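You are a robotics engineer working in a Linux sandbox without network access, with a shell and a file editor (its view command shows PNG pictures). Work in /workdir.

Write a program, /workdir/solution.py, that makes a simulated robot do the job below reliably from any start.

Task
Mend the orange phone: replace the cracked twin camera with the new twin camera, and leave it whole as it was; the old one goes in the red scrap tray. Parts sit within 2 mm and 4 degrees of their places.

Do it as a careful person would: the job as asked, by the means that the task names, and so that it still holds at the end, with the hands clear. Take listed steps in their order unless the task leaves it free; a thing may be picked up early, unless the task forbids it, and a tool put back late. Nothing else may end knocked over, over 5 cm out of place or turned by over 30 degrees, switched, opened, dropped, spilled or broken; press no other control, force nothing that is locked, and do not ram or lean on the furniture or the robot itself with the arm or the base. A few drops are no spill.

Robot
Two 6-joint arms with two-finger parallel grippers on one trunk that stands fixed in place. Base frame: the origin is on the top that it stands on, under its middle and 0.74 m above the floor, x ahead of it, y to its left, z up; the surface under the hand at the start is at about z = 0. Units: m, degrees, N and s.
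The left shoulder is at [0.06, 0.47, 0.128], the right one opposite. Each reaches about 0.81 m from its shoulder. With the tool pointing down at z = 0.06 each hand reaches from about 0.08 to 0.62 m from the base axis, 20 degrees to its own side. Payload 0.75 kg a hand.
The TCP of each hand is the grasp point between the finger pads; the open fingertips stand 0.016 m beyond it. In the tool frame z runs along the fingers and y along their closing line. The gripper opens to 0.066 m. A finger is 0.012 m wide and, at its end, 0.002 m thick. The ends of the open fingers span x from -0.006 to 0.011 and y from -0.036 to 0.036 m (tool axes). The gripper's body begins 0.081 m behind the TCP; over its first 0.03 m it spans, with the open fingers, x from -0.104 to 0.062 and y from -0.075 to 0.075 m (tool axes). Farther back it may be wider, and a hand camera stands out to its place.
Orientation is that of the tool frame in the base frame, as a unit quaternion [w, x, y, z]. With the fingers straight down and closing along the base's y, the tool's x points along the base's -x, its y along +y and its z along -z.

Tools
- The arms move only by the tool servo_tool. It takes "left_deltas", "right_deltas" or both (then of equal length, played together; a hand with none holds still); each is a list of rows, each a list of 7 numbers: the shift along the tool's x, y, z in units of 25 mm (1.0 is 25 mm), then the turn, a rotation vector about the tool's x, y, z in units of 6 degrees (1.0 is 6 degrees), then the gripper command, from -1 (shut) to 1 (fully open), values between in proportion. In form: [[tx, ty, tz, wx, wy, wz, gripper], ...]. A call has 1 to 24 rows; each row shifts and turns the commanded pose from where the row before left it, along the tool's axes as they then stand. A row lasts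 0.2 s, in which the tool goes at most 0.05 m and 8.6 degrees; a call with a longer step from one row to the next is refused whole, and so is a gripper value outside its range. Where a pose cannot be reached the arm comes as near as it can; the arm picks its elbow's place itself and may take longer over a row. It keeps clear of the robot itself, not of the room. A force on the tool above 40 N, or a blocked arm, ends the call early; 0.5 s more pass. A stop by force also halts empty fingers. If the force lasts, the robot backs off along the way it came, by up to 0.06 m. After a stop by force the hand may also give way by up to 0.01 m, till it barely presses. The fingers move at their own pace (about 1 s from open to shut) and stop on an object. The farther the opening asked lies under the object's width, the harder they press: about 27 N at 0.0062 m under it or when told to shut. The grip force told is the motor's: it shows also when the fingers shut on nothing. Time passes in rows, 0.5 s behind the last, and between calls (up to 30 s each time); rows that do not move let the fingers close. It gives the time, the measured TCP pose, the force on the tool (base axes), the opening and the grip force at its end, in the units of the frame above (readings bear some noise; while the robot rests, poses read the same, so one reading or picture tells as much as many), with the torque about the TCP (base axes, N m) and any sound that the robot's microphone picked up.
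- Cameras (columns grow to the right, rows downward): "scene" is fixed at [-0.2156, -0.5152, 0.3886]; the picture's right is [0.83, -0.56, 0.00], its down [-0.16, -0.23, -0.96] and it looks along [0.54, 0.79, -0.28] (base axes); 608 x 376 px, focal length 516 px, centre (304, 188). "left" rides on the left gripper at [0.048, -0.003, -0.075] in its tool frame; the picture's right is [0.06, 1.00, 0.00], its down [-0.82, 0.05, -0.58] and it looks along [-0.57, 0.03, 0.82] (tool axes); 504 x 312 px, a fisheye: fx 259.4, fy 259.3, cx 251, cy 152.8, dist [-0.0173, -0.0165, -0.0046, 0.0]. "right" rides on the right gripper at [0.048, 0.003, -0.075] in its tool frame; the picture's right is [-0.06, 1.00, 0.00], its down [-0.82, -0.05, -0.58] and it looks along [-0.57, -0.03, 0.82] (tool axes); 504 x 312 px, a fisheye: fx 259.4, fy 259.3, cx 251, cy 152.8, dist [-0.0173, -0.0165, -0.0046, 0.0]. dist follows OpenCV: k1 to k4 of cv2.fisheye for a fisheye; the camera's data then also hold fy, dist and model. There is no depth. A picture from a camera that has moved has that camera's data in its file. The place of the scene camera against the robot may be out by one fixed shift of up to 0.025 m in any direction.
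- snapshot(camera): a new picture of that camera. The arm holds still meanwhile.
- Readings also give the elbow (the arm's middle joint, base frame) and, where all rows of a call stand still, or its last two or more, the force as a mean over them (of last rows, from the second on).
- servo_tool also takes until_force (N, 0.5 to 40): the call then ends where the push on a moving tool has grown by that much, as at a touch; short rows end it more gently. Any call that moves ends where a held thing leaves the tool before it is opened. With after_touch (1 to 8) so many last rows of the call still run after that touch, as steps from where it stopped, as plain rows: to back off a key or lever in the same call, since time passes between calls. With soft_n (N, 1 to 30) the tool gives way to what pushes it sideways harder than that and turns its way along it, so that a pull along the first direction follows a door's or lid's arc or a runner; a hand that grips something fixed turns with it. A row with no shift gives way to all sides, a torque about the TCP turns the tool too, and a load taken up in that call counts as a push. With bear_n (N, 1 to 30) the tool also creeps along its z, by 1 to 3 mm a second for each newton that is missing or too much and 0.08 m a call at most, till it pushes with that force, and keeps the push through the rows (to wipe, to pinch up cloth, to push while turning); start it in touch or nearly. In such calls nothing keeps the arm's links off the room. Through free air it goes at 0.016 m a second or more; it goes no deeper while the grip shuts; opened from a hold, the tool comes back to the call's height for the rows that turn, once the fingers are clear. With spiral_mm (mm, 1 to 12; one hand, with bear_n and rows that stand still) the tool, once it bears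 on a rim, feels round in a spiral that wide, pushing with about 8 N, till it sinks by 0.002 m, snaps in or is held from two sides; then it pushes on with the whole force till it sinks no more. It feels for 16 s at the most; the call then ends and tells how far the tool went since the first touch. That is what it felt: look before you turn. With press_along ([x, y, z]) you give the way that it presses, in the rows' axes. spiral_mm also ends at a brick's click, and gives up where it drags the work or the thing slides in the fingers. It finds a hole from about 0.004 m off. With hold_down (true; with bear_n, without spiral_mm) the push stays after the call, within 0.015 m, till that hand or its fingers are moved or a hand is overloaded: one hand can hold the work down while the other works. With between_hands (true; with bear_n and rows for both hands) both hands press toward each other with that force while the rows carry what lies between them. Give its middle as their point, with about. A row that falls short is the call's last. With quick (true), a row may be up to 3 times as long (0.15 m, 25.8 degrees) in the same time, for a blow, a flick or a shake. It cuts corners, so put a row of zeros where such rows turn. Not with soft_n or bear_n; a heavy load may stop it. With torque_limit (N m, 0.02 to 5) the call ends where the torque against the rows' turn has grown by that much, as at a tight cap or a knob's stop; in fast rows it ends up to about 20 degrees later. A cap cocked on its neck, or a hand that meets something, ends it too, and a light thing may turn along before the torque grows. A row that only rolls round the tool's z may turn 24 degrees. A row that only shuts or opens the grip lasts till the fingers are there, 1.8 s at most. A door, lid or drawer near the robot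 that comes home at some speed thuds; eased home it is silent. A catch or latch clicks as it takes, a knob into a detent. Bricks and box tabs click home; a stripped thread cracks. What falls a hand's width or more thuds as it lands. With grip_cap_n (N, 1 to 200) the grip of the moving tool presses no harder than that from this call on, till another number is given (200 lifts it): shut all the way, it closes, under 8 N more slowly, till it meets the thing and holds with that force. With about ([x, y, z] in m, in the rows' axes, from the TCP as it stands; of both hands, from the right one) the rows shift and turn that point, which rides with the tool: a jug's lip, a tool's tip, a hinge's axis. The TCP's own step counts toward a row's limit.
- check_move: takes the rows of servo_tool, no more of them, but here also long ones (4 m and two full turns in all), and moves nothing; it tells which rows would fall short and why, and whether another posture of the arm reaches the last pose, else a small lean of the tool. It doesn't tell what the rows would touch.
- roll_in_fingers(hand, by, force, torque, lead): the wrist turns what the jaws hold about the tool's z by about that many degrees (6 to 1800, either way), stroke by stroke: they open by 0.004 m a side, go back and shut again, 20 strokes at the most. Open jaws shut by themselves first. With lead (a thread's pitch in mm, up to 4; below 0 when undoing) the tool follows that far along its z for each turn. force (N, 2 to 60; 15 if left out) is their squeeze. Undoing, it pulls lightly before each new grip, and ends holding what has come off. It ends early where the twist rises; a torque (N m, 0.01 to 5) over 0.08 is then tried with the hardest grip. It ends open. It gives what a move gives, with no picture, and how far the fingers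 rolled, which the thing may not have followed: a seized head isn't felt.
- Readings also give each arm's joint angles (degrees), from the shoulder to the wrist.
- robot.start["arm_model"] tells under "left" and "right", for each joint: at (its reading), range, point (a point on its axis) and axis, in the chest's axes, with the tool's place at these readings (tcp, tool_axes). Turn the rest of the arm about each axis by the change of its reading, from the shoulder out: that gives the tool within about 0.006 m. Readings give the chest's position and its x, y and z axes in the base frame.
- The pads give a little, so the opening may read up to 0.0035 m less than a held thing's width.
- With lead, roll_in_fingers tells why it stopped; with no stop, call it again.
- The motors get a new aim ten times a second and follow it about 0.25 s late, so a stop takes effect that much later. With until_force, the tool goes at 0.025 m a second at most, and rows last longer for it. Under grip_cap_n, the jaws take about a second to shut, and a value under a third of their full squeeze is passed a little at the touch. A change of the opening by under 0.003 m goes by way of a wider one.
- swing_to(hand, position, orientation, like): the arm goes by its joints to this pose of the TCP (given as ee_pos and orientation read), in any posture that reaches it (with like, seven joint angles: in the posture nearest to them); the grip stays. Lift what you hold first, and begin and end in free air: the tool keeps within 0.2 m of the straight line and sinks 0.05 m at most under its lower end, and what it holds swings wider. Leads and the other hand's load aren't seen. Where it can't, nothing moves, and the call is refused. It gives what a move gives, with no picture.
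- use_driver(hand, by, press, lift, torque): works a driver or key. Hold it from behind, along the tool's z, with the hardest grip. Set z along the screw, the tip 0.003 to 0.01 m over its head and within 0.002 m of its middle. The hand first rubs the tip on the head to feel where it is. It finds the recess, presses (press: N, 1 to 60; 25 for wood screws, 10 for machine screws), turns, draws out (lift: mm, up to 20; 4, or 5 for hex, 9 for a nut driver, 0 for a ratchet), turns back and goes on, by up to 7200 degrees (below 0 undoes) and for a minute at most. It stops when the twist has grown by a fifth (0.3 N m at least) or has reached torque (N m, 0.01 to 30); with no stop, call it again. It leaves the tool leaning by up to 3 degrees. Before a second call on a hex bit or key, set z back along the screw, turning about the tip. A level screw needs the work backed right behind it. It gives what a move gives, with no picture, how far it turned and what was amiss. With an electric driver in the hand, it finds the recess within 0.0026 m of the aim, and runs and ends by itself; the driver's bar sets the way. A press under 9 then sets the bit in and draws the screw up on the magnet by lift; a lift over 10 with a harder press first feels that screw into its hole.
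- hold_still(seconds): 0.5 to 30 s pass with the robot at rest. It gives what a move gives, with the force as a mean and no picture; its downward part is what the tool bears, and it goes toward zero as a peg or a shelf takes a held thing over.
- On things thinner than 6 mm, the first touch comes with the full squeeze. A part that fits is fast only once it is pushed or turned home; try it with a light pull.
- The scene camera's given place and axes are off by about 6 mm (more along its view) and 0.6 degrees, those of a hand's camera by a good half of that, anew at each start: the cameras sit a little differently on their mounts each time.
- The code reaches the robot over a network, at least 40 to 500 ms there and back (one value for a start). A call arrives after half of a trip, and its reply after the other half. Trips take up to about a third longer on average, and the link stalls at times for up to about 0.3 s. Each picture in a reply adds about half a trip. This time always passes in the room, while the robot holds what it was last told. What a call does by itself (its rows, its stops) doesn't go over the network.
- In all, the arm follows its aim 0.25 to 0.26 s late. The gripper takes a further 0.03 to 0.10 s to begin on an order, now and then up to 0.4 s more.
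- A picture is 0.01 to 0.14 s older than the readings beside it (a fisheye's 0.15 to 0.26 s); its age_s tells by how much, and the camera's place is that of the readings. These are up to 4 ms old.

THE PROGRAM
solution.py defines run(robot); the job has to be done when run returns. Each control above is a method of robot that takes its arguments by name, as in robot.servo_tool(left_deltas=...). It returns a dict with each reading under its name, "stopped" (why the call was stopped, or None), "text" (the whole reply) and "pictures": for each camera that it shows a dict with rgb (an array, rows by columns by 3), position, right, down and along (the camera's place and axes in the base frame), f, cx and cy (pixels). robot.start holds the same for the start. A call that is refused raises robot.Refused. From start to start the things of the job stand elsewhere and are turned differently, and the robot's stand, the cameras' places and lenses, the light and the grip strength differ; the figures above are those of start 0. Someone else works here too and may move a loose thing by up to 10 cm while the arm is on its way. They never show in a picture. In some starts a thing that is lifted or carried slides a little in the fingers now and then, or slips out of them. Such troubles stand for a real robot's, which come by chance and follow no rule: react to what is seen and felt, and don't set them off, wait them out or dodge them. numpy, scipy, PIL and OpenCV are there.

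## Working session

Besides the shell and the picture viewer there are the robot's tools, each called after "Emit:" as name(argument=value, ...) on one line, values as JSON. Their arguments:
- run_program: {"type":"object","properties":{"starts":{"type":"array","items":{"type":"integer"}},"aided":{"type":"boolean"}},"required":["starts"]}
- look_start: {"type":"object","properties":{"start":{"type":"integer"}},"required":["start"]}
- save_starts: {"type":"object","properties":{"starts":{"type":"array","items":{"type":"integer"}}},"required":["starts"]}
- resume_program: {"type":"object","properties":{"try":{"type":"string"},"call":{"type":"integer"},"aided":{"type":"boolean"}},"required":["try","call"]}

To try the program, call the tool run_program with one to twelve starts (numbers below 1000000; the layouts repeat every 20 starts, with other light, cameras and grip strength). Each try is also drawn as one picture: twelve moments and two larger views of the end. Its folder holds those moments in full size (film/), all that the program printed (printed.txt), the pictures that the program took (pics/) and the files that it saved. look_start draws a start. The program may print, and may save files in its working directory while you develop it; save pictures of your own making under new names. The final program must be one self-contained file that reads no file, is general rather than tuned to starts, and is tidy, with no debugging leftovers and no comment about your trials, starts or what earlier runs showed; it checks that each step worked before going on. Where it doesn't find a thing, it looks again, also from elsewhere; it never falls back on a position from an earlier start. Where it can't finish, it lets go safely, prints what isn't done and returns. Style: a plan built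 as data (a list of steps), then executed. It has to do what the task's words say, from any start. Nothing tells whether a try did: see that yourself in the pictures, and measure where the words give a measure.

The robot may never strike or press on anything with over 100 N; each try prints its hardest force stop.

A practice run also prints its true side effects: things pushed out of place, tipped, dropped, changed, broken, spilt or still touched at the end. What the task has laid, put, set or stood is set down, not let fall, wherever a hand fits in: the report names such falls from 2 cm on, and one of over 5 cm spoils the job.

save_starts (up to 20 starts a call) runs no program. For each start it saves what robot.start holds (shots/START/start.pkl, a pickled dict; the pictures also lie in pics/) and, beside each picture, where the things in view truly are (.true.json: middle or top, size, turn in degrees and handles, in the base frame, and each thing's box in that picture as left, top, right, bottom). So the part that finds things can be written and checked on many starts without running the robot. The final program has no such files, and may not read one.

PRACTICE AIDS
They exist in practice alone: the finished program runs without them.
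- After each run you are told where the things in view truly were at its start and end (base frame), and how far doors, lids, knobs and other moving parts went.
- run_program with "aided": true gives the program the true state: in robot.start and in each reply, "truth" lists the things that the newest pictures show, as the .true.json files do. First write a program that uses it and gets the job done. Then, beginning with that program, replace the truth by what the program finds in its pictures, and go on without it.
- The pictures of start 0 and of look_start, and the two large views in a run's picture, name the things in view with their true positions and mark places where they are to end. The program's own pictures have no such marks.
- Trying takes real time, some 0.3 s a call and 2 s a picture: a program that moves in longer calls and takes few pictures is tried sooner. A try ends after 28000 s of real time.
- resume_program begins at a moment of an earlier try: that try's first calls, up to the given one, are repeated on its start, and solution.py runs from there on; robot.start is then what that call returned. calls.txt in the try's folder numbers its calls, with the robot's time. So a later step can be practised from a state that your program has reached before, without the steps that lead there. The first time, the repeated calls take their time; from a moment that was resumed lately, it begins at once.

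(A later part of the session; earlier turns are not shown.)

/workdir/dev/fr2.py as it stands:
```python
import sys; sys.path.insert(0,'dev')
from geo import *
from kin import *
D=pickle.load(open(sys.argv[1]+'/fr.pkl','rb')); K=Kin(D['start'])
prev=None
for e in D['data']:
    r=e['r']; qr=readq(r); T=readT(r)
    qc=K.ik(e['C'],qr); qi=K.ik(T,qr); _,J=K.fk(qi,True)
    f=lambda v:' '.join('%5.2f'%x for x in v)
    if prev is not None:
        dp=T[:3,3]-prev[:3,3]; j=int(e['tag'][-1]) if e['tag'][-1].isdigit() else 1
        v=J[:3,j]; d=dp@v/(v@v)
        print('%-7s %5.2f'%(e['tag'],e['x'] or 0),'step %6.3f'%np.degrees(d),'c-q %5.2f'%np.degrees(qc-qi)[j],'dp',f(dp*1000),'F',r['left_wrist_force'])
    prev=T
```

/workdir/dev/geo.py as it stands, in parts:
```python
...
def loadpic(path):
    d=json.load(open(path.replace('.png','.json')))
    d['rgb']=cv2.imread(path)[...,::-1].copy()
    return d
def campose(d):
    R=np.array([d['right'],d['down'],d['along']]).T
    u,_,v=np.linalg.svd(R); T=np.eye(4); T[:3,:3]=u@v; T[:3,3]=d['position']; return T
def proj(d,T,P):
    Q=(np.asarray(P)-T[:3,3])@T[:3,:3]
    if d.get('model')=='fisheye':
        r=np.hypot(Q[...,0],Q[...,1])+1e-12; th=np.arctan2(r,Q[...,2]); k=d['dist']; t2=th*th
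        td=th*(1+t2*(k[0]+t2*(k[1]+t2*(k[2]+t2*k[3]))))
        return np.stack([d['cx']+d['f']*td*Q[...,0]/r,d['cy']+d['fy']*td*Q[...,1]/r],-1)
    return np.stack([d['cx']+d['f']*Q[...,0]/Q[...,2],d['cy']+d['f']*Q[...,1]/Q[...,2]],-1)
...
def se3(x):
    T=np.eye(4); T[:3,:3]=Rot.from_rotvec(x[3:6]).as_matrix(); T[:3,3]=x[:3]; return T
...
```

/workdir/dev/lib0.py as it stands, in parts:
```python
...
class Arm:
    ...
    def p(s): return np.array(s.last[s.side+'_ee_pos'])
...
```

```bash
cd /workdir; python3 dev/fr2.py runs/005_start0 | cut -c1-90
```

```text
centre   0.00 step  0.019 c-q -0.95 dp  0.10 -0.80 -0.20 F [-1.1, 1.2, -2.4]
ramp1    1.04 step  0.017 c-q  0.30 dp -0.50  0.70 -0.10 F [-9.6, 13.6, -1.9]
ramp1    1.11 step  0.023 c-q  0.34 dp  0.00 -0.10 -0.20 F [-7.0, 8.2, -1.0]
ramp1    1.18 step -0.000 c-q  0.33 dp  0.00 -0.10  0.00 F [-4.7, 6.0, 0.3]
ramp1    1.25 step  0.023 c-q  0.39 dp  0.00  0.00 -0.20 F [-2.0, 3.9, 2.6]
ramp1    1.32 step  0.011 c-q  0.39 dp  0.00 -0.10 -0.10 F [-2.3, 3.5, 2.1]
ramp1    1.39 step  0.056 c-q  0.48 dp  0.20 -0.30 -0.50 F [3.3, -3.0, 5.5]
ramp1    1.46 step  0.059 c-q  0.54 dp -0.10  0.00 -0.50 F [3.2, -2.4, 5.2]
ramp1    1.53 step  0.375 c-q  0.25 dp -1.00  1.10 -3.10 F [-5.3, 6.1, 0.4]
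ramp1    1.60 step  0.011 c-q  0.36 dp -0.10 -0.20 -0.10 F [-4.6, 4.3, 1.8]
ramp1    1.67 step  0.009 c-q  0.34 dp  0.30 -0.30 -0.10 F [-3.2, 2.8, 3.2]
ramp1    1.74 step  0.033 c-q  0.39 dp  0.10 -0.30 -0.30 F [1.8, -2.9, 5.1]
ramp1    1.81 step  0.130 c-q  0.31 dp  0.20  0.30 -1.10 F [-8.3, 9.3, 0.1]
ramp1    1.88 step  0.000 c-q  0.38 dp  0.00  0.00  0.00 F [-8.2, 8.4, -0.5]
ramp1    1.95 step  0.059 c-q  0.43 dp -0.10 -0.10 -0.50 F [-6.1, 7.9, 1.2]
ramp1    2.02 step  0.012 c-q  0.49 dp  0.00  0.00 -0.10 F [-2.6, 4.1, 3.5]
ramp1    2.09 step  0.023 c-q  0.55 dp  0.00  0.00 -0.20 F [-0.9, 0.5, 4.2]
centre   0.00 step  0.012 c-q -0.80 dp  0.00  0.00 -0.10 F [1.2, -0.7, -0.7]
wait     0.00 step  0.001 c-q -0.79 dp -0.10  0.00  0.00 F [1.2, -1.8, -0.5]
ramp1   -1.04 step -0.011 c-q -1.82 dp  0.00  0.10  0.10 F [9.4, -11.0, -2.3]
ramp1   -1.11 step -0.023 c-q -1.93 dp -0.40 -0.30  0.20 F [8.1, -10.7, -3.7]
ramp1   -1.18 step -0.023 c-q -1.99 dp  0.00  0.00  0.20 F [3.4, -3.6, -6.2]
ramp1   -1.25 step -0.047 c-q -2.04 dp  0.00  0.00  0.40 F [1.3, -1.3, -6.4]
ramp1   -1.32 step -0.059 c-q -2.04 dp  0.40  0.30  0.50 F [10.5, -9.9, -1.1]
ramp1   -1.39 step -0.023 c-q -2.10 dp  0.00  0.00  0.20 F [7.8, -8.5, -2.8]
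ramp1   -1.46 step -0.036 c-q -2.12 dp  0.00 -0.10  0.30 F [5.8, -8.6, -3.0]
ramp1   -1.53 step -0.198 c-q -1.89 dp -0.10  0.20  1.70 F [8.7, -11.7, -2.1]
ramp1   -1.60 step -0.035 c-q -1.94 dp  0.00  0.00  0.30 F [8.7, -11.1, -1.4]
ramp1   -1.67 step -0.072 c-q -2.02 dp -0.10 -0.30  0.60 F [5.8, -6.5, -4.2]
ramp1   -1.74 step -0.047 c-q -2.02 dp  0.10  0.00  0.40 F [5.0, -6.8, -4.1]
ramp1   -1.81 step -0.013 c-q -2.12 dp  0.20  0.00  0.10 F [4.1, -5.7, -5.8]
ramp1   -1.88 step -0.056 c-q -2.14 dp -0.30  0.30  0.50 F [0.9, -0.6, -8.3]
ramp1   -1.95 step -0.189 c-q -2.05 dp  0.00 -0.20  1.60 F [10.7, -12.8, -1.1]
ramp1   -2.02 step -0.024 c-q -2.12 dp  0.00 -0.10  0.20 F [7.0, -7.7, -2.8]
ramp1   -2.09 step -0.034 c-q -2.07 dp -0.20  0.10  0.30 F [3.0, -3.9, -5.8]
centre   0.00 step -0.035 c-q -0.79 dp  0.00  0.00  0.30 F [2.7, -3.0, -2.3]
wait     0.00 step  0.000 c-q -0.77 dp -0.10  0.00  0.00 F [2.2, -1.8, -2.2]
pulse1   1.30 step  0.000 c-q -0.85 dp -0.40 -0.30  0.00 F [5.3, -5.0, -0.6]
pulse1   1.40 step  0.013 c-q -0.75 dp -0.20  0.20 -0.10 F [5.1, -5.1, -0.7]
pulse1   1.50 step  0.160 c-q -0.83 dp -0.60  0.80 -1.30 F [7.6, -8.3, 1.5]
pulse1   1.60 step  0.186 c-q -0.82 dp -0.90  1.00 -1.50 F [7.6, -9.7, 0.6]
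pulse1   1.70 step  0.185 c-q -0.77 dp -0.80  0.70 -1.50 F [3.8, -2.9, -1.6]
pulse1   1.80 step  0.038 c-q -0.80 dp -0.30  0.20 -0.30 F [7.1, -8.9, 1.4]
pulse1   1.90 step  0.112 c-q -0.80 dp -0.60  0.50 -0.90 F [7.9, -9.4, 1.9]
pulse1   2.10 step  0.115 c-q -0.80 dp -0.60  0.90 -0.90 F [3.8, -3.7, -2.2]
pulse1   2.30 step  0.085 c-q -0.91 dp -0.30  0.00 -0.70 F [6.8, -8.2, 0.6]
pulse1   1.60 step  0.013 c-q -0.78 dp -0.10  0.10 -0.10 F [-0.5, 0.8, -2.5]
pulse1   1.60 step  0.037 c-q -0.77 dp -0.20  0.10 -0.30 F [2.5, -3.3, -0.9]
pulse1   1.60 step  0.013 c-q -0.83 dp  0.00  0.20 -0.10 F [6.2, -8.3, 0.2]
pulse1  -1.30 step  0.001 c-q -0.77 dp -0.10  0.10  0.00 F [1.3, -1.8, -1.1]
pulse1  -1.40 step -0.033 c-q -0.83 dp -0.30  0.20  0.30 F [-5.0, 4.8, -4.5]
pulse1  -1.50 step -0.049 c-q -0.82 dp  0.20 -0.10  0.40 F [-4.0, 4.0, -3.6]
pulse1  -1.60 step -0.029 c-q -0.73 dp -0.70  0.50  0.30 F [-0.9, 0.0, -1.6]
pulse1  -1.70 step -0.021 c-q -0.83 dp -0.50  0.00  0.20 F [7.3, -8.0, 0.8]
pulse1  -1.80 step -0.212 c-q -0.57 dp -0.30  0.30  1.80 F [5.7, -6.9, 1.4]
pulse1  -1.90 step -0.128 c-q -0.64 dp -0.60  0.20  1.10 F [-2.2, 2.4, -2.3]
pulse1  -2.10 step -0.149 c-q -0.48 dp -0.70  0.70  1.30 F [8.9, -11.3, 3.3]
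pulse1  -2.30 step -0.501 c-q -0.22 dp -0.80  0.30  4.20 F [-2.2, 3.2, -2.0]
pulse1  -1.60 step -0.034 c-q -0.72 dp -0.30  0.20  0.30 F [8.3, -10.2, 1.1]
pulse1  -1.60 step -0.108 c-q -0.74 dp -0.60 -0.40  0.90 F [5.5, -6.2, -0.1]
pulse1  -1.60 step -0.008 c-q -0.71 dp -0.50  0.50  0.10 F [4.6, -4.8, -0.8]
centre   0.00 step  0.002 c-q -0.73 dp -0.20  0.30  0.00 F [6.1, -6.2, 0.5]
ramp2    0.28 step  0.388 c-q  0.27 dp -1.10  1.30 -2.00 F [6.8, -8.2, 0.7]
ramp2    0.35 step  0.007 c-q  0.32 dp -0.10  0.00  0.00 F [8.5, -10.6, 2.3]
ramp2    0.42 step  0.014 c-q  0.34 dp -0.10  0.10  0.00 F [3.8, -4.3, -0.5]
ramp2    0.49 step  0.008 c-q  0.39 dp  0.00  0.10  0.00 F [6.1, -7.5, 1.9]
ramp2    0.56 step  0.014 c-q  0.41 dp -0.10  0.10  0.00 F [5.6, -6.6, 1.4]
ramp2    0.63 step  0.043 c-q  0.38 dp -0.10  0.20 -0.20 F [9.1, -9.9, 3.7]
ramp2    0.70 step  0.018 c-q  0.42 dp  0.00  0.10 -0.10 F [8.8, -10.0, 3.3]
ramp2    0.77 step  0.025 c-q  0.53 dp -0.10  0.10 -0.10 F [7.0, -8.8, 1.8]
ramp2    0.84 step  0.103 c-q  0.59 dp -0.90  0.70  0.10 F [-4.9, 5.5, -2.7]
ramp2    0.91 step -0.011 c-q  0.67 dp  0.00  0.00  0.10 F [5.9, -6.4, 2.1]
ramp2    0.98 step  0.025 c-q  0.77 dp -0.10  0.10 -0.10 F [5.5, -6.2, 1.6]
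ramp2    1.05 step  0.025 c-q  0.87 dp -0.10  0.10 -0.10 F [7.3, -7.8, 3.4]
ramp2    1.12 step  0.287 c-q  0.46 dp -0.80  0.80 -1.60 F [10.3, -9.7, 4.8]
ramp2    1.19 step  0.036 c-q  0.46 dp -0.10  0.10 -0.20 F [4.9, -5.3, 2.9]
ramp2    1.26 step  0.150 c-q  0.27 dp -0.30  0.30 -1.00 F [9.3, -9.8, 3.2]
ramp2    1.33 step  0.139 c-q  0.19 dp -0.30  0.30 -0.90 F [9.6, -9.6, 2.0]
centre   0.00 step  0.013 c-q -0.79 dp -0.10  0.00 -0.10 F [4.9, -4.8, -0.2]
wait     0.00 step  0.000 c-q -0.78 dp -0.10  0.00  0.00 F [4.8, -4.4, 0.6]
ramp2   -0.28 step  0.037 c-q -0.01 dp -0.40  0.40  0.20 F [-8.3, 9.9, -5.5]
ramp2   -0.35 step -0.054 c-q -0.07 dp  0.10 -0.20  0.30 F [-2.3, 4.4, -3.5]
ramp2   -0.42 step -0.029 c-q -0.18 dp  0.00 -0.10  0.20 F [-4.7, 6.3, -5.1]
ramp2   -0.49 step -0.087 c-q -0.06 dp  0.20 -0.40  0.40 F [-6.8, 6.9, -5.6]
ramp2   -0.56 step -0.352 c-q  0.28 dp  0.90 -1.00  2.00 F [-7.6, 8.9, -6.0]
ramp2   -0.63 step -0.065 c-q  0.23 dp  0.10 -0.20  0.40 F [-4.9, 4.8, -4.4]
ramp2   -0.70 step -0.044 c-q  0.22 dp  0.20 -0.40  0.00 F [6.0, -6.4, 1.1]
ramp2   -0.77 step -0.011 c-q  0.16 dp  0.00  0.00  0.10 F [2.9, -2.3, 1.2]
ramp2   -0.84 step -0.025 c-q  0.15 dp  0.10 -0.10  0.10 F [0.0, 0.6, -0.7]
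ramp2   -0.91 step -0.018 c-q  0.12 dp  0.00 -0.10  0.10 F [-1.1, 1.5, -3.0]
ramp2   -0.98 step -0.066 c-q -0.03 dp  0.30  0.10  0.50 F [-7.2, 8.2, -5.7]
ramp2   -1.05 step -0.116 c-q  0.05 dp  0.20 -0.50  0.60 F [-8.0, 9.1, -5.1]
ramp2   -1.12 step -0.022 c-q  0.01 dp  0.00  0.00  0.20 F [3.5, -3.0, -0.2]
ramp2   -1.19 step -0.018 c-q -0.12 dp  0.00 -0.10  0.10 F [2.2, -1.9, -0.6]
ramp2   -1.26 step -0.036 c-q -0.12 dp  0.10 -0.10  0.20 F [-6.3, 8.0, -5.4]
ramp2   -1.33 step -0.069 c-q -0.04 dp  0.20 -0.30  0.30 F [-6.0, 5.6, -4.6]
centre   0.00 step -0.025 c-q -0.69 dp  0.10  0.00  0.20 F [6.8, -7.0, 0.8]
wait     0.00 step  0.001 c-q -0.78 dp -0.10  0.10  0.00 F [4.9, -6.5, 0.7]
pulse2   0.35 step  0.056 c-q  0.15 dp -0.50  0.30  0.00 F [7.1, -6.9, 1.5]
pulse2   0.45 step  0.135 c-q  0.21 dp -0.60  0.40 -0.60 F [0.6, 0.4, -1.9]
pulse2   0.55 step  0.023 c-q  0.15 dp -0.40  0.10  0.10 F [4.6, -5.8, 0.2]
pulse2   0.65 step  0.148 c-q  0.12 dp -1.00  0.50 -0.40 F [2.1, -2.5, -2.1]
pulse2   0.75 step  0.367 c-q -0.16 dp -1.10  1.30 -1.80 F [0.2, 0.6, -3.2]
pulse2   0.85 step  0.323 c-q -0.03 dp -1.30  1.10 -1.40 F [-3.4, 3.6, -4.5]
pulse2   0.95 step  0.321 c-q  0.02 dp -1.00  1.20 -1.50 F [-2.7, 1.8, -4.6]
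pulse2   1.15 step  0.210 c-q -0.16 dp -0.80  0.90 -0.80 F [-4.4, 4.4, -5.3]
pulse2   1.35 step  0.445 c-q -0.01 dp -1.80  1.40 -2.00 F [-5.9, 7.8, -5.4]
pulse2   0.65 step  0.040 c-q  0.15 dp -0.20  0.20 -0.10 F [3.1, -3.4, -1.0]
pulse2   0.65 step  0.125 c-q  0.04 dp -0.40  0.70 -0.40 F [0.3, -1.5, -1.6]
pulse2   0.65 step  0.109 c-q  0.25 dp -0.40  0.50 -0.40 F [-0.3, -0.4, -2.0]
pulse2  -0.35 step -0.006 c-q  0.32 dp -0.10  0.10  0.20 F [3.6, -4.2, -0.1]
pulse2  -0.45 step -0.023 c-q  0.22 dp -0.20  0.20  0.50 F [5.7, -7.1, 0.6]
pulse2  -0.55 step  0.004 c-q  0.22 dp -0.10  0.10  0.10 F [9.4, -10.4, 2.0]
pulse2  -0.65 step  0.015 c-q  0.20 dp -0.10  0.10  0.00 F [5.0, -6.7, -0.4]
pulse2  -0.75 step -0.011 c-q  0.26 dp  0.00  0.00  0.10 F [5.7, -5.7, 0.8]
pulse2  -0.85 step -0.203 c-q  0.53 dp  0.80 -0.80  0.80 F [1.8, -1.6, -1.7]
pulse2  -0.95 step -0.359 c-q  0.51 dp  0.80 -1.30  1.90 F [3.5, -4.8, 0.1]
pulse2  -1.15 step -0.247 c-q  0.60 dp  0.70 -0.50  1.50 F [3.5, -4.3, 0.9]
pulse2  -1.35 step -0.222 c-q  0.53 dp  0.50 -0.90  1.10 F [8.6, -11.4, 3.9]
pulse2  -0.65 step  0.004 c-q  0.31 dp -0.10  0.10  0.10 F [-6.3, 7.1, -4.6]
pulse2  -0.65 step -0.101 c-q  0.30 dp  0.10 -0.10  0.80 F [6.8, -7.1, 1.5]
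pulse2  -0.65 step  0.011 c-q  0.19 dp -0.20  0.10  0.10 F [-1.9, 1.0, -2.6]
centre   0.00 step -0.025 c-q -0.79 dp  0.00  0.00  0.20 F [-0.3, 1.2, -2.6]
ramp0    0.16 step  0.009 c-q  0.12 dp -0.10  0.00  0.00 F [2.5, -2.3, -0.8]
ramp0    0.23 step  0.009 c-q  0.18 dp -0.10  0.00  0.10 F [2.8, -2.8, -1.0]
ramp0    0.30 step  0.089 c-q  0.17 dp -0.60 -0.40  0.00 F [2.3, -2.4, -1.1]
ramp0    0.37 step  0.009 c-q  0.23 dp -0.10  0.00  0.10 F [3.8, -3.4, -0.6]
ramp0    0.44 step  0.124 c-q  0.14 dp -0.80 -0.60  0.10 F [1.7, -0.5, -0.5]
ramp0    0.51 step  0.017 c-q  0.23 dp -0.10 -0.10  0.10 F [1.6, -1.2, -1.3]
ramp0    0.58 step  0.009 c-q  0.29 dp -0.10  0.00  0.10 F [1.6, -0.8, -2.4]
ramp0    0.65 step  0.141 c-q  0.22 dp -0.90 -0.70  0.10 F [1.7, -0.8, -1.0]
ramp0    0.72 step  0.017 c-q  0.28 dp -0.10 -0.10  0.00 F [2.2, -0.8, -1.4]
ramp0    0.79 step  0.124 c-q  0.19 dp -0.80 -0.60  0.20 F [3.3, -3.3, -0.9]
ramp0    0.86 step  0.113 c-q  0.15 dp -0.60 -0.70  0.00 F [-3.7, 4.9, -3.5]
ramp0    0.93 step  0.008 c-q  0.21 dp  0.00 -0.10  0.20 F [-3.4, 3.7, -4.7]
ramp0    1.00 step  0.141 c-q  0.10 dp -0.90 -0.70  0.00 F [2.4, -0.2, -1.9]
ramp0    1.07 step  0.072 c-q  0.14 dp -0.50 -0.30  0.40 F [3.4, -2.3, -0.2]
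ramp0    1.14 step  0.017 c-q  0.19 dp -0.10 -0.10  0.00 F [-0.7, 1.7, -2.6]
ramp0    1.21 step  0.099 c-q  0.17 dp -0.70 -0.40 -0.10 F [3.3, -1.6, -0.9]
centre   0.00 step -0.000 c-q -0.80 dp -0.10 -0.10  0.00 F [5.2, -6.5, 0.2]
wait     0.00 step  0.000 c-q -0.79 dp  0.00  0.10  0.00 F [5.5, -6.2, 0.3]
ramp0   -0.16 step -0.039 c-q -0.12 dp  0.00  0.50  0.10 F [-0.7, -1.3, -3.2]
ramp0   -0.23 step -0.010 c-q -0.18 dp  0.10  0.00  0.10 F [-1.1, -0.9, -3.5]
ramp0   -0.30 step -0.185 c-q -0.06 dp  1.10  1.00  0.10 F [3.2, -4.8, 0.4]
ramp0   -0.37 step -0.051 c-q -0.08 dp  0.20  0.40  0.10 F [1.5, -3.1, -1.6]
ramp0   -0.44 step -0.010 c-q -0.15 dp  0.10  0.00  0.00 F [1.1, -3.0, -2.0]
ramp0   -0.51 step -0.008 c-q -0.24 dp  0.00  0.10  0.10 F [1.2, -2.5, -0.8]
ramp0   -0.58 step -0.073 c-q -0.24 dp  0.60  0.20  0.10 F [-4.0, 3.2, -3.0]
ramp0   -0.65 step -0.037 c-q -0.28 dp  0.30  0.10  0.10 F [0.6, -2.4, -1.8]
ramp0   -0.72 step -0.156 c-q -0.19 dp  0.80  1.00  0.20 F [2.7, -3.0, -0.3]
ramp0   -0.79 step -0.026 c-q -0.24 dp  0.10  0.20  0.10 F [1.1, -2.3, -1.1]
ramp0   -0.86 step -0.045 c-q -0.23 dp  0.30  0.20  0.00 F [3.5, -4.1, 0.2]
ramp0   -0.93 step -0.175 c-q -0.12 dp  1.00  1.00  0.10 F [4.7, -7.4, 0.9]
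ramp0   -1.00 step -0.035 c-q -0.16 dp  0.20  0.20  0.00 F [3.4, -4.6, 0.8]
ramp0   -1.07 step -0.080 c-q -0.15 dp  0.50  0.40 -0.10 F [-3.9, 3.3, -3.7]
ramp0   -1.14 step -0.027 c-q -0.19 dp  0.20  0.10  0.20 F [2.6, -4.9, 0.6]
ramp0   -1.21 step -0.193 c-q -0.08 dp  1.10  1.10 -0.10 F [-1.4, 0.1, -1.2]
centre   0.00 step  0.000 c-q -0.80 dp  0.00  0.00  0.00 F [5.7, -6.5, -0.3]
wait     0.00 step  0.000 c-q -0.78 dp  0.00  0.10  0.00 F [5.3, -6.6, 0.4]
pulse0   0.20 step  0.001 c-q  0.00 dp -0.10  0.10  0.00 F [5.1, -5.1, 0.4]
pulse0   0.30 step  0.001 c-q -0.03 dp -0.10  0.10  0.10 F [0.3, -1.9, -1.9]
pulse0   0.40 step  0.045 c-q -0.07 dp -0.30 -0.20  0.00 F [5.0, -5.7, 0.0]
pulse0   0.50 step  0.158 c-q -0.22 dp -0.90 -0.90  0.00 F [3.6, -5.8, 0.3]
pulse0   0.60 step  0.162 c-q -0.19 dp -1.20 -0.60  0.00 F [4.3, -4.7, 0.4]
pulse0   0.70 step  0.249 c-q -0.31 dp -1.60 -1.20  0.00 F [6.9, -8.1, 0.9]
pulse0   0.80 step  0.195 c-q -0.22 dp -1.20 -1.00 -0.10 F [0.2, 0.0, -2.7]
pulse0   1.00 step  0.187 c-q -0.21 dp -1.20 -0.90  0.10 F [-2.0, 2.4, -3.1]
pulse0   1.20 step  0.187 c-q -0.21 dp -1.20 -0.90  0.10 F [1.5, -3.5, -1.5]
pulse0   0.50 step  0.062 c-q -0.09 dp -0.40 -0.30  0.00 F [5.0, -6.7, 0.7]
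pulse0   0.50 step -0.008 c-q -0.02 dp  0.00  0.10  0.10 F [0.5, 0.6, -2.1]
pulse0   0.50 step  0.072 c-q -0.10 dp -0.50 -0.30  0.00 F [4.8, -7.4, 0.1]
pulse0  -0.20 step -0.053 c-q  0.02 dp  0.30  0.30  0.10 F [0.0, -0.6, -2.4]
pulse0  -0.30 step -0.062 c-q  0.03 dp  0.40  0.30  0.30 F [5.4, -6.4, 0.7]
pulse0  -0.40 step -0.174 c-q  0.14 dp  0.90  1.10  0.00 F [4.2, -4.4, 0.0]
pulse0  -0.50 step -0.217 c-q  0.19 dp  1.10  1.40  0.00 F [-0.1, 0.2, -2.1]
pulse0  -0.60 step -0.268 c-q  0.23 dp  1.80  1.20  0.50 F [-0.1, 0.8, -1.0]
pulse0  -0.70 step -0.336 c-q  0.33 dp  2.00  1.80 -0.10 F [2.3, -1.9, -1.8]
pulse0  -0.80 step -0.248 c-q  0.21 dp  1.50  1.30  0.10 F [1.0, -0.9, -1.0]
pulse0  -1.00 step -0.318 c-q  0.28 dp  1.90  1.70  0.10 F [0.4, 1.7, -3.0]
pulse0  -1.20 step -0.237 c-q  0.24 dp  1.30  1.40  0.30 F [-1.8, 3.7, -3.4]
pulse0  -0.50 step -0.175 c-q  0.14 dp  0.90  1.10  0.00 F [2.4, -4.3, -0.7]
pulse0  -0.50 step -0.123 c-q  0.09 dp  0.70  0.70  0.00 F [3.7, -3.3, -0.6]
pulse0  -0.50 step -0.079 c-q  0.02 dp  0.40  0.50  0.00 F [4.1, -1.8, -1.2]
centre   0.00 step -0.012 c-q -0.78 dp -0.10  0.00  0.10 F [4.6, -2.0, -1.5]
ramp4    0.28 step  0.018 c-q  0.31 dp  0.00  0.10 -0.10 F [10.2, -10.9, 1.2]
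ramp4    0.35 step  0.038 c-q  0.31 dp -0.10  0.10 -0.10 F [8.9, -9.9, 1.5]
ramp4    0.42 step  0.543 c-q -0.06 dp -1.60  1.10  0.10 F [-0.3, -0.5, -2.9]
ramp4    0.49 step  0.003 c-q -0.00 dp  0.00  0.00  0.10 F [1.0, -1.0, -1.5]
ramp4    0.56 step  0.003 c-q  0.05 dp  0.00  0.00  0.10 F [1.0, -1.0, -1.7]
ramp4    0.63 step  0.003 c-q  0.10 dp  0.00  0.00  0.10 F [4.7, -6.5, 0.2]
ramp4    0.70 step  0.040 c-q  0.19 dp -0.10  0.10  0.00 F [4.2, -6.1, 0.3]
ramp4    0.77 step  0.021 c-q  0.27 dp  0.00  0.10  0.00 F [4.4, -5.4, -0.1]
ramp4    0.84 step  0.000 c-q  0.34 dp  0.00  0.00  0.00 F [5.3, -4.4, 0.4]
ramp4    0.91 step  0.040 c-q  0.43 dp -0.10  0.10  0.00 F [4.7, -5.0, -0.8]
ramp4    0.98 step  0.603 c-q -0.22 dp -1.10  1.80  0.40 F [1.5, -1.4, -0.8]
ramp4    1.05 step  0.022 c-q -0.16 dp -0.10  0.00  0.10 F [4.0, -4.2, -0.5]
ramp4    1.12 step  0.000 c-q -0.09 dp  0.00  0.00  0.00 F [4.5, -4.0, -1.0]
ramp4    1.19 step  0.022 c-q -0.03 dp -0.10  0.00  0.10 F [3.5, -4.5, -1.0]
ramp4    1.26 step  0.000 c-q  0.04 dp  0.00  0.00  0.00 F [3.6, -3.3, 0.1]
ramp4    1.33 step  0.043 c-q  0.11 dp -0.10  0.10  0.10 F [2.8, -2.4, -1.1]
centre   0.00 step  0.000 c-q -0.79 dp -0.10  0.00  0.00 F [4.3, -3.5, -1.0]
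wait     0.00 step  0.000 c-q -0.79 dp  0.00  0.00  0.00 F [4.4, -5.0, -1.1]
ramp4   -0.28 step  0.043 c-q -0.28 dp -0.10  0.10  0.10 F [3.2, -4.3, -1.2]
ramp4   -0.35 step  0.003 c-q -0.37 dp  0.00  0.00  0.10 F [-2.1, 1.9, -3.5]
ramp4   -0.42 step -0.018 c-q -0.46 dp  0.00 -0.10  0.10 F [-1.6, 2.1, -3.1]
ramp4   -0.49 step -0.121 c-q -0.36 dp  0.30 -0.30  0.00 F [8.3, -9.5, 3.7]
ramp4   -0.56 step  0.019 c-q -0.42 dp -0.10  0.00  0.00 F [5.7, -6.5, 1.8]
ramp4   -0.63 step  0.000 c-q -0.49 dp  0.00  0.00  0.00 F [5.4, -5.9, 1.4]
ramp4   -0.70 step  0.003 c-q -0.58 dp  0.00  0.00  0.10 F [-0.8, 2.2, -2.7]
ramp4   -0.77 step -0.036 c-q -0.70 dp  0.00 -0.20  0.20 F [-0.6, 2.4, -1.2]
ramp4   -0.84 step -0.178 c-q -0.66 dp  0.30 -0.60  0.20 F [-0.4, 0.7, 0.2]
ramp4   -0.91 step -0.081 c-q -0.54 dp  0.20 -0.20  0.00 F [1.4, -1.8, -0.6]
ramp4   -0.98 step -0.018 c-q -0.63 dp  0.00 -0.10  0.10 F [0.8, -0.7, -0.9]
ramp4   -1.05 step -0.225 c-q -0.32 dp  0.70 -0.40 -0.20 F [4.5, -4.8, 1.7]
ramp4   -1.12 step -0.018 c-q -0.42 dp  0.00 -0.10  0.10 F [3.1, -1.4, 0.5]
ramp4   -1.19 step  0.003 c-q -0.51 dp  0.00  0.00  0.10 F [-0.8, 0.6, -1.1]
ramp4   -1.26 step -0.038 c-q -0.49 dp  0.10 -0.10  0.10 F [-7.3, 8.5, -4.3]
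ramp4   -1.33 step -0.321 c-q -0.41 dp  0.60 -1.00  0.20 F [1.4, -1.5, 1.4]
centre   0.00 step  0.000 c-q -0.80 dp  0.00  0.00  0.00 F [3.3, -3.2, -0.2]
wait     0.00 step  0.000 c-q -0.80 dp  0.00  0.00  0.00 F [3.6, -3.0, -0.9]
pulse4   0.35 step  0.019 c-q  0.01 dp -0.10  0.00  0.00 F [3.6, -3.3, -1.0]
pulse4   0.45 step  0.343 c-q -0.19 dp -1.00  0.70  0.10 F [4.1, -4.3, 0.5]
pulse4   0.55 step  0.103 c-q -0.08 dp -0.30  0.20  0.10 F [3.5, -3.9, 0.0]
pulse4   0.65 step  0.284 c-q -0.10 dp -0.60  0.80  0.00 F [4.4, -5.9, -0.7]
pulse4   0.75 step  0.163 c-q -0.19 dp -0.60  0.20  0.20 F [9.1, -10.5, 3.4]
pulse4   0.85 step  0.232 c-q -0.41 dp -0.80  0.40 -0.20 F [7.8, -8.7, 1.5]
pulse4   0.95 step  0.458 c-q -0.44 dp -1.20  1.00  0.50 F [-0.4, -0.8, -0.9]
pulse4   1.15 step  0.633 c-q -0.55 dp -1.80  1.30  0.40 F [1.1, -0.6, -1.0]
pulse4   1.35 step  0.869 c-q -0.83 dp -2.00  2.20  0.60 F [-3.4, 3.7, -3.2]
pulse4   0.65 step  0.325 c-q -0.32 dp -1.00  0.60  0.20 F [4.0, -4.6, 0.3]
pulse4   0.65 step  0.330 c-q -0.33 dp -1.00  0.60  0.30 F [3.1, -3.5, -0.2]
pulse4   0.65 step  0.270 c-q -0.35 dp -0.60  0.70  0.20 F [3.4, -2.6, -0.2]
pulse4  -0.35 step  0.009 c-q  0.18 dp  0.00  0.00  0.20 F [-3.1, 4.4, -4.2]
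pulse4  -0.45 step -0.181 c-q  0.04 dp  0.40 -0.50  0.00 F [3.9, -5.1, -0.4]
pulse4  -0.55 step -0.039 c-q  0.08 dp -0.10 -0.30  0.10 F [-0.2, 0.0, -3.1]
pulse4  -0.65 step -0.061 c-q -0.04 dp  0.10 -0.20  0.00 F [2.1, -3.0, -2.3]
pulse4  -0.75 step -0.234 c-q  0.28 dp  0.50 -0.60 -0.30 F [8.1, -10.2, 3.0]
pulse4  -0.85 step -0.044 c-q  0.10 dp  0.10 -0.10 -0.10 F [2.3, -2.9, -1.2]
pulse4  -0.95 step -0.076 c-q  0.06 dp  0.20 -0.20  0.10 F [5.0, -4.5, -0.3]
pulse4  -1.15 step -0.245 c-q  0.33 dp  0.40 -0.80  0.00 F [5.8, -6.5, 0.6]
pulse4  -1.35 step -0.264 c-q  0.23 dp  0.70 -0.60 -0.10 F [4.5, -5.2, -0.5]
pulse4  -0.65 step -0.145 c-q  0.07 dp  0.30 -0.40 -0.10 F [5.3, -4.5, 0.2]
pulse4  -0.65 step  0.044 c-q -0.11 dp -0.10  0.10  0.10 F [-3.1, 3.9, -4.7]
pulse4  -0.65 step -0.017 c-q  0.08 dp  0.00 -0.10  0.10 F [2.3, -2.3, -2.1]
centre   0.00 step -0.012 c-q -0.84 dp  0.00  0.10  0.10 F [2.3, -2.3, -1.6]
ramp3    0.24 step  0.022 c-q  0.54 dp -0.10  0.00  0.10 F [1.4, -1.5, -1.8]
ramp3    0.31 step  0.021 c-q  0.61 dp  0.00 -0.10  0.10 F [1.4, -0.6, -2.5]
ramp3    0.38 step  0.022 c-q  0.60 dp -0.10  0.00  0.10 F [1.5, -0.8, -1.2]
ramp3    0.45 step  0.448 c-q  0.34 dp -1.20 -1.00  0.00 F [5.3, -6.5, 1.2]
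ramp3    0.52 step  0.021 c-q  0.40 dp -0.10  0.00  0.00 F [4.1, -4.3, -0.1]
ramp3    0.59 step  0.023 c-q  0.47 dp -0.10  0.00  0.10 F [-2.9, 4.1, -3.9]
ramp3    0.66 step  0.003 c-q  0.54 dp  0.00  0.00  0.20 F [1.4, -0.6, -2.1]
ramp3    0.73 step  0.021 c-q  0.61 dp  0.00 -0.10  0.10 F [2.4, -1.5, -1.9]
ramp3    0.80 step  0.023 c-q  0.68 dp -0.10  0.00  0.10 F [1.9, -0.1, -2.2]
ramp3    0.87 step  0.352 c-q  0.27 dp -1.00 -0.70  0.30 F [1.7, -1.7, -1.4]
ramp3    0.94 step  0.021 c-q  0.34 dp  0.00 -0.10  0.10 F [-1.2, 1.9, -3.2]
ramp3    1.01 step  0.002 c-q  0.41 dp  0.00  0.00  0.10 F [-1.4, 0.6, -1.9]
ramp3    1.08 step -0.019 c-q  0.41 dp  0.10  0.00  0.10 F [-0.5, 0.0, -1.7]
ramp3    1.15 step  0.042 c-q  0.48 dp -0.10 -0.10  0.10 F [2.3, -2.0, -0.9]
ramp3    1.22 step  0.021 c-q  0.55 dp -0.10  0.00  0.00 F [3.8, -3.6, 0.6]
ramp3    1.29 step  0.342 c-q  0.36 dp -0.90 -0.80 -0.20 F [7.2, -7.8, 3.2]
centre   0.00 step -0.000 c-q -0.81 dp -0.40 -0.40  0.00 F [3.7, -4.1, -0.1]
wait     0.00 step  0.000 c-q -0.79 dp -0.10  0.00  0.00 F [4.4, -3.8, -0.1]
ramp3   -0.24 step -0.020 c-q  0.06 dp  0.00  0.10  0.00 F [5.9, -7.0, 0.1]
ramp3   -0.31 step -0.222 c-q  0.16 dp  0.50  0.60  0.00 F [3.4, -2.4, -0.7]
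ramp3   -0.38 step  0.000 c-q  0.09 dp  0.00  0.00  0.00 F [2.4, -2.7, -0.4]
ramp3   -0.45 step  0.021 c-q  0.09 dp -0.10  0.00  0.00 F [3.0, -2.9, -0.2]
ramp3   -0.52 step  0.002 c-q  0.02 dp  0.00  0.00  0.10 F [-2.2, 3.1, -2.4]
ramp3   -0.59 step  0.004 c-q -0.12 dp  0.00  0.00  0.20 F [-2.5, 2.9, -2.9]
ramp3   -0.66 step -0.303 c-q  0.06 dp  1.00  0.50  0.30 F [-1.5, 1.5, -4.5]
ramp3   -0.73 step  0.002 c-q -0.01 dp  0.00  0.00  0.10 F [-1.4, 2.0, -3.2]
ramp3   -0.80 step  0.002 c-q -0.08 dp  0.00  0.00  0.10 F [-1.1, 1.0, -2.9]
ramp3   -0.87 step -0.198 c-q  0.09 dp  0.40  0.60  0.20 F [-1.3, 1.3, -1.8]
ramp3   -0.94 step -0.039 c-q  0.10 dp  0.10  0.10  0.10 F [4.6, -5.7, 1.2]
ramp3   -1.01 step  0.000 c-q  0.03 dp -0.10  0.10 -0.10 F [4.4, -4.7, 0.1]
ramp3   -1.08 step  0.001 c-q -0.04 dp  0.00  0.00  0.10 F [-2.3, 3.0, -3.9]
ramp3   -1.15 step -0.020 c-q -0.11 dp  0.10  0.00  0.10 F [-1.0, 0.9, -3.0]
ramp3   -1.22 step -0.284 c-q -0.01 dp  0.70  0.70  0.00 F [3.9, -4.6, -1.1]
ramp3   -1.29 step  0.002 c-q -0.08 dp -0.10  0.10  0.00 F [4.3, -4.3, 0.0]
centre   0.00 step  0.000 c-q -0.80 dp  0.00  0.00  0.00 F [3.3, -3.6, -0.3]
wait     0.00 step -0.012 c-q -0.83 dp -0.10  0.10  0.10 F [3.1, -4.3, -0.3]
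pulse3   0.30 step -0.018 c-q  0.29 dp  0.00  0.10  0.10 F [3.7, -4.4, -1.2]
pulse3   0.40 step  0.002 c-q  0.30 dp -0.10  0.10  0.00 F [8.8, -11.1, 1.2]
pulse3   0.50 step  0.002 c-q  0.30 dp -0.10  0.10  0.00 F [3.3, -4.5, -0.6]
pulse3   0.60 step  0.185 c-q  0.14 dp -0.50 -0.40  0.10 F [4.6, -5.1, 0.3]
pulse3   0.70 step  0.247 c-q -0.02 dp -0.60 -0.60  0.20 F [5.1, -6.6, 0.9]
pulse3   0.80 step  0.283 c-q  0.05 dp -1.00 -0.40 -0.30 F [6.3, -7.7, 1.1]
pulse3   0.90 step  0.310 c-q  0.05 dp -1.00 -0.50  0.10 F [1.0, -1.5, -1.6]
pulse3   1.10 step  0.147 c-q  0.06 dp -0.40 -0.30  0.20 F [1.6, -2.6, -2.3]
pulse3   1.30 step  0.386 c-q -0.04 dp -0.90 -1.00  0.10 F [3.5, -7.1, -1.1]
pulse3   0.60 step  0.294 c-q  0.05 dp -1.10 -0.30  0.20 F [-2.6, 3.6, -3.6]
pulse3   0.60 step  0.270 c-q -0.02 dp -0.60 -0.70  0.30 F [-1.3, -0.1, -1.8]
pulse3   0.60 step  0.220 c-q  0.05 dp -0.50 -0.60 -0.10 F [2.0, -3.4, -1.6]
pulse3  -0.30 step -0.017 c-q  0.30 dp  0.00  0.10  0.10 F [2.8, -1.5, -2.9]
pulse3  -0.40 step  0.003 c-q  0.30 dp  0.00  0.00  0.10 F [4.6, -5.2, 1.0]
pulse3  -0.50 step  0.003 c-q  0.30 dp  0.00  0.00  0.10 F [-1.0, 2.3, -2.3]
pulse3  -0.60 step -0.119 c-q  0.46 dp  0.30  0.30  0.10 F [4.5, -3.4, 0.4]
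pulse3  -0.70 step -0.218 c-q  0.55 dp  0.50  0.60  0.20 F [0.6, 1.3, -3.0]
pulse3  -0.80 step -0.115 c-q  0.45 dp  0.00  0.60  0.10 F [3.1, -1.7, -0.6]
pulse3  -0.90 step -0.124 c-q  0.38 dp  0.30  0.30 -0.10 F [7.8, -8.9, 3.2]
pulse3  -1.10 step -0.277 c-q  0.55 dp  0.50  0.90  0.20 F [5.4, -6.9, 0.7]
pulse3  -1.30 step -0.018 c-q  0.29 dp -0.10  0.20  0.00 F [7.7, -8.5, 1.7]
pulse3  -0.60 step  0.004 c-q  0.29 dp -0.10  0.10  0.10 F [1.0, -2.9, -1.4]
pulse3  -0.60 step -0.136 c-q  0.46 dp  0.20  0.50  0.20 F [2.4, -1.7, -1.5]
pulse3  -0.60 step -0.034 c-q  0.37 dp -0.10  0.30  0.20 F [3.3, -3.9, -0.8]
```

```bash
cd /workdir; cat > dev/edge.py <<'E'
from geo import *
from scipy.ndimage import map_coordinates, gaussian_filter
def rrect(cx,cy,hx,hy,r,nx,ny,nc):
    """outline points and outward normals with a fixed number of samples"""
    P=[];N=[]
    for s in (1,-1):
        t=(np.arange(ny)+.5)/ny*2-1; P.append(np.c_[np.full(ny,s*hx),t*(hy-r)]); N.append(np.tile([s,0],(ny,1)))
        t=(np.arange(nx)+.5)/nx*2-1; P.append(np.c_[t*(hx-r),np.full(nx,s*hy)]); N.append(np.tile([0,s],(nx,1)))
    if nc:
        for sx in(1,-1):
            for sy in (1,-1):
                a=(np.arange(nc)+.5)/nc*np.pi/2; n=np.c_[sx*np.cos(a),sy*np.sin(a)]
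                P.append(n*r+[sx*(hx-r),sy*(hy-r)]); N.append(n)
    return np.vstack(P)+[cx,cy],np.vstack(N).astype(float)
def sdf(p,cx,cy,hx,hy,r):
    q=np.abs(p[...,:2]-[cx,cy])-[hx-r,hy-r]
    return np.linalg.norm(np.maximum(q,0),axis=-1)+np.minimum(q.max(-1),0)-r
def hidden(P,eye,prisms,margin=0.0008):
    h=np.zeros(len(P),bool)
    for (cx,cy,hx,hy,r,z0,z1) in prisms:
        for z in np.linspace(z0,z1,4):
            t=(z-P[:,2])/(eye[2]-P[:,2]); Q=P+t[:,None]*(eye-P)
            h|=(z>P[:,2]+2e-4)&(sdf(Q,cx,cy,hx,hy,r)<margin)
    return h
def measure(d,T,P,N,W,reach,mask=None,sig=0.7):
    """returns pixel positions of edges, normals, strengths. W (n,3): feature is higher inside"""
    uv=proj(d,T,P); tan=np.cross([0,0,1],N); t=proj(d,T,P+tan*1e-4)-uv; t/=np.linalg.norm(t,axis=1,keepdims=True)+1e-12
    n=np.c_[t[:,1],-t[:,0]]; o=proj(d,T,P+N*1e-4)-uv; n*=np.sign((n*o).sum(1))[:,None]
    key='sm%g'%sig
    if key not in d: d[key]=cv2.GaussianBlur(d['rgb'].astype(np.float32),(0,0),sig)
    im=d[key]; s=np.arange(-reach-1,reach+1.01,0.25)
    prof=0
    for a in (-1,0,1):
        xy=(uv[:,None]+s[None,:,None]*n[:,None]+a*t[:,None]).astype(np.float32)
        prof=prof+cv2.remap(im,xy[...,0],xy[...,1],cv2.INTER_CUBIC)/3
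    f=(prof*W[:,None]).sum(-1); g=f[:,:-4]-f[:,4:]; s=s[2:-2]
    i=np.clip(g.argmax(1),1,len(s)-2); k=np.arange(len(P))
    a,b,c=g[k,i-1],g[k,i],g[k,i+1]; den=a-2*b+c
    ok=(b>=a)&(b>=c)&(den<0)
    off=s[i]+0.25*np.where(ok,0.5*(a-c)/np.where(den<0,den,-1),0)
    e=uv+off[:,None]*n; H,Wd=im.shape[:2]
    ok&=(uv[:,0]>3+reach)&(uv[:,0]<Wd-4-reach)&(uv[:,1]>3+reach)&(uv[:,1]<H-4-reach)
    if mask is not None:
        for q in (uv,e):
            ij=np.clip(np.round(q).astype(int),0,[Wd-1,H-1]); ok&=~mask[ij[:,1],ij[:,0]]
    return e,n,b,ok
def overlay(d,T,P,e=None,ok=None,sc=3):
    im=cv2.resize(d['rgb'][...,::-1],None,fx=sc,fy=sc,interpolation=cv2.INTER_CUBIC)
    for u in proj(d,T,P):
        if np.abs(u).max()<2000: cv2.circle(im,tuple(np.round(((u+.5)*sc-.5)*8).astype(int)),8,(0,255,0),-1,cv2.LINE_AA,3)
    if e is not None:
        for u in e[ok]: cv2.circle(im,tuple(np.round(((u+.5)*sc-.5)*8).astype(int)),8,(255,0,255),-1,cv2.LINE_AA,3)
    return im
E
cat > dev/fmask.py <<'E'
from geo import *
import glob
fs=sorted(glob.glob('runs/002_start0/pics/*_left.png'))
A=np.array([cv2.imread(f) for f in fs]).max(0).max(-1)
m=(A<85).astype(np.uint8); m=cv2.morphologyEx(m,cv2.MORPH_CLOSE,np.ones((9,9),np.uint8)); m=cv2.dilate(m,np.ones((9,9),np.uint8))
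cv2.imwrite('dev/fmask.png',m*255)
E
PYTHONPATH=dev python3 dev/fmask.py
cat > dev/ba1.py <<'E'
from edge import *
import glob
FM=cv2.imread('dev/fmask.png',0)>0
G=dict(phx=.0955,phy=.065,pr=.008,pz=.010,rx=.084,ry=.0545,rr=.004,rz=.0105,jx=.045,jyi=.042,jyo=.058,jz=.021,
 cr=.009,cz=.0245,bx=.047,bhx=.014,bhy=.0205,br=.002,bz=.028,kr=.016,kz=.040,chx=.078,chy=.037)
FIX=['chx','kz']
LUM=np.ones(3)/3; BLUE=np.array([-1,0,1.])*.7; OR=np.array([1,0,-1.])*.7; NOTGREEN=np.array([.5,-1,.5])*2
def model(g,eye):
    out=[]
    def add(name,P,N,ztop,zlow,W,mode):
        facing=((eye[:2]-P)*N).sum(1)>0
        z=np.where(facing,zlow,ztop) if mode=='sil' else np.full(len(P),ztop)
        keep=~facing if mode=='away' else np.ones(len(P),bool)
        out.append((np.c_[P,z],np.c_[N,0*z],np.tile(W,(len(P),1)),keep,[name]*len(P)))
    add('plate',*rrect(0,0,g['phx'],g['phy'],g['pr'],40,30,4),g['pz'],0,NOTGREEN,'away')
    for sx in(1,-1):
        for sy in(1,-1): add('rivet',*rrect(sx*g['rx'],sy*g['ry'],g['rr'],g['rr'],g['rr'],0,0,3),g['rz'],0,LUM,'top')
    for sy in (1,-1): add('jaw',*rrect(0,sy*(g['jyi']+g['jyo'])/2,g['jx'],(g['jyo']-g['jyi'])/2,.002,24,5,0),g['jz'],g['pz'],BLUE,'away')
    add('cover',*rrect(0,0,g['chx'],g['chy'],g['cr'],40,18,4),g['cz'],0,OR,'top')
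    add('bump',*rrect(g['bx'],0,g['bhx'],g['bhy'],g['br'],8,12,1),g['bz'],g['cz'],-OR,'sil')
    add('knob',*rrect(0,0,g['kr'],g['kr'],g['kr'],0,0,10),g['kz'],0,-OR,'away')
    return [np.concatenate([o[i] for o in out]) for i in range(5)]
def prisms(g):
    return [(0,0,.080,.039,.01,g['pz'],g['cz']-.001),(0,0,g['kr'],g['kr'],g['kr'],g['cz'],g['kz']),(g['bx'],0,g['bhx'],g['bhy'],.002,g['cz'],g['bz'])]+[(0,s*(g['jyi']+g['jyo'])/2,g['jx'],(g['jyo']-g['jyi'])/2,.001,g['pz'],g['jz']) for s in(1,-1)]+[(0,.075,.01,.02,.001,.005,.025)]
def observe(d,g,reach):
    T=d['T']; P,N,W,keep,names=model(g,T[:3,3])
    keep&=~hidden(P,T[:3,3],prisms(g))|(names=='cover')&~hidden(P,T[:3,3],prisms(g)[1:3])
    e,n,b,ok=measure(d,T,P,N,W,reach,FM); ok&=keep&(b>4)
    d['obs']=(e,n,ok,T[:3,3].copy()); d['names']=names
def resid(d,g,T):
    e,n,ok,eye=d['obs']; P=model(g,eye)[0]; return ((proj(d,T,P[ok])-e[ok])*n[ok]).sum(1)
def fitpose(d,g,reaches):
    for reach in reaches:
        observe(d,g,reach); e,n,ok,eye=d['obs']; P=model(g,eye)[0][ok]
        x=least_squares(lambda x:((proj(d,d['T']@se3(x),P)-e[ok])*n[ok]).sum(1),np.zeros(6),loss='cauchy',f_scale=reach/5,x_scale=[.001]*3+[.01]*3).x
        d['T']=d['T']@se3(x)
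def bundle(pics,G,FIX,reach=2):
    keys=[k for k in G if k not in FIX]; H=np.zeros((len(keys),)*2); bb=np.zeros(len(keys)); back=[]
    for d in pics:
        observe(d,G,reach); r=resid(d,G,d['T']); w=1/np.sqrt(1+(r/.3)**2)
        A=np.array([(resid(d,{**G,k:G[k]+1e-5},d['T'])-r)/1e-5 for k in keys]).T*w[:,None]
        B=np.array([(resid(d,G,d['T']@se3(e*1e-5))-r)/1e-5 for e in np.eye(6)]).T*w[:,None]
        Pi=np.linalg.pinv(B); A2=A-B@(Pi@A); r2=r*w-B@(Pi@(r*w)); H+=A2.T@A2; bb+=A2.T@r2; back.append((Pi,A,r*w))
    H+=np.eye(len(keys))*1e5; dx=-np.linalg.solve(H,bb)
    for k,v in zip(keys,dx): G[k]+=v
    for d,(Pi,A,r) in zip(pics,back): d['T']=d['T']@se3(-Pi@(r+A@dx))
    return dict(zip(keys,np.sqrt(np.diag(np.linalg.inv(H)))*.25))
if __name__=='__main__':
    pics=[loadpic(f'runs/002_start0/pics/{n}_left.png') for n in ['018','022','025','029','032','036','039']]
    L=pickle.load(open('runs/003_start0/log.pkl','rb')); pics+=[L[i]['pictures']['left'] for i in range(4)]
    pics+=[e['pic'] for e in pickle.load(open('runs/004_start0/fr.pkl','rb'))['data'] if 'pic' in e]
    for d in pics:
        d['T0']=campose(d); d['T0'][:3,3]-=[.35,.1,0]; d['T']=d['T0'].copy(); fitpose(d,G,[12,8,5,3])
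    for it in range(10): sd=bundle(pics,G,FIX,4 if it<4 else 2)
    for k in G: print(k,'%.2f +- %.2f'%(G[k]*1000,sd.get(k,0)*1000))
    C=np.eye(4); C[:3,:3]=np.array([[.06,1,0],[-.82,.05,-.58],[-.57,.03,.82]]).T; C[:3,3]=[.048,-.003,-.075]; u,_,v=np.linalg.svd(C[:3,:3]); C[:3,:3]=u@v
    for d in pics:
        r=resid(d,G,d['T']); A=d['T']@np.linalg.inv(C); B=d['T0']@np.linalg.inv(C)
        print(len(r),'%.2f'%np.median(np.abs(r)),B[:3,3],'true-read mm',(A-B)[:3,3]*1000,np.degrees(Rot.from_matrix(A[:3,:3]@B[:3,:3].T).as_rotvec()))
    ims=[overlay(d,d['T'],model(G,d['T'][:3,3])[0],d['obs'][0],d['obs'][2],2) for d in [pics[i] for i in(1,3,5,6,8,10)]]
    cv2.imwrite('dev/a.png',np.vstack([np.hstack(ims[i:i+2]) for i in(0,2,4)]))
E
PYTHONPATH=dev python3 dev/ba1.py
```

```text
Traceback (most recent call last):
  File "/workdir/dev/fmask.py", line 1, in <module>
    from geo import *
  File "/workdir/dev/geo.py", line 1, in <module>
    import numpy as np, cv2, json, pickle
ModuleNotFoundError: No module named 'cv2'
Traceback (most recent call last):
  File "/workdir/dev/ba1.py", line 1, in <module>
    from edge import *
  File "/workdir/dev/edge.py", line 1, in <module>
    from geo import *
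  File "/workdir/dev/geo.py", line 1, in <module>
    import numpy as np, cv2, json, pickle
ModuleNotFoundError: No module named 'cv2'
```

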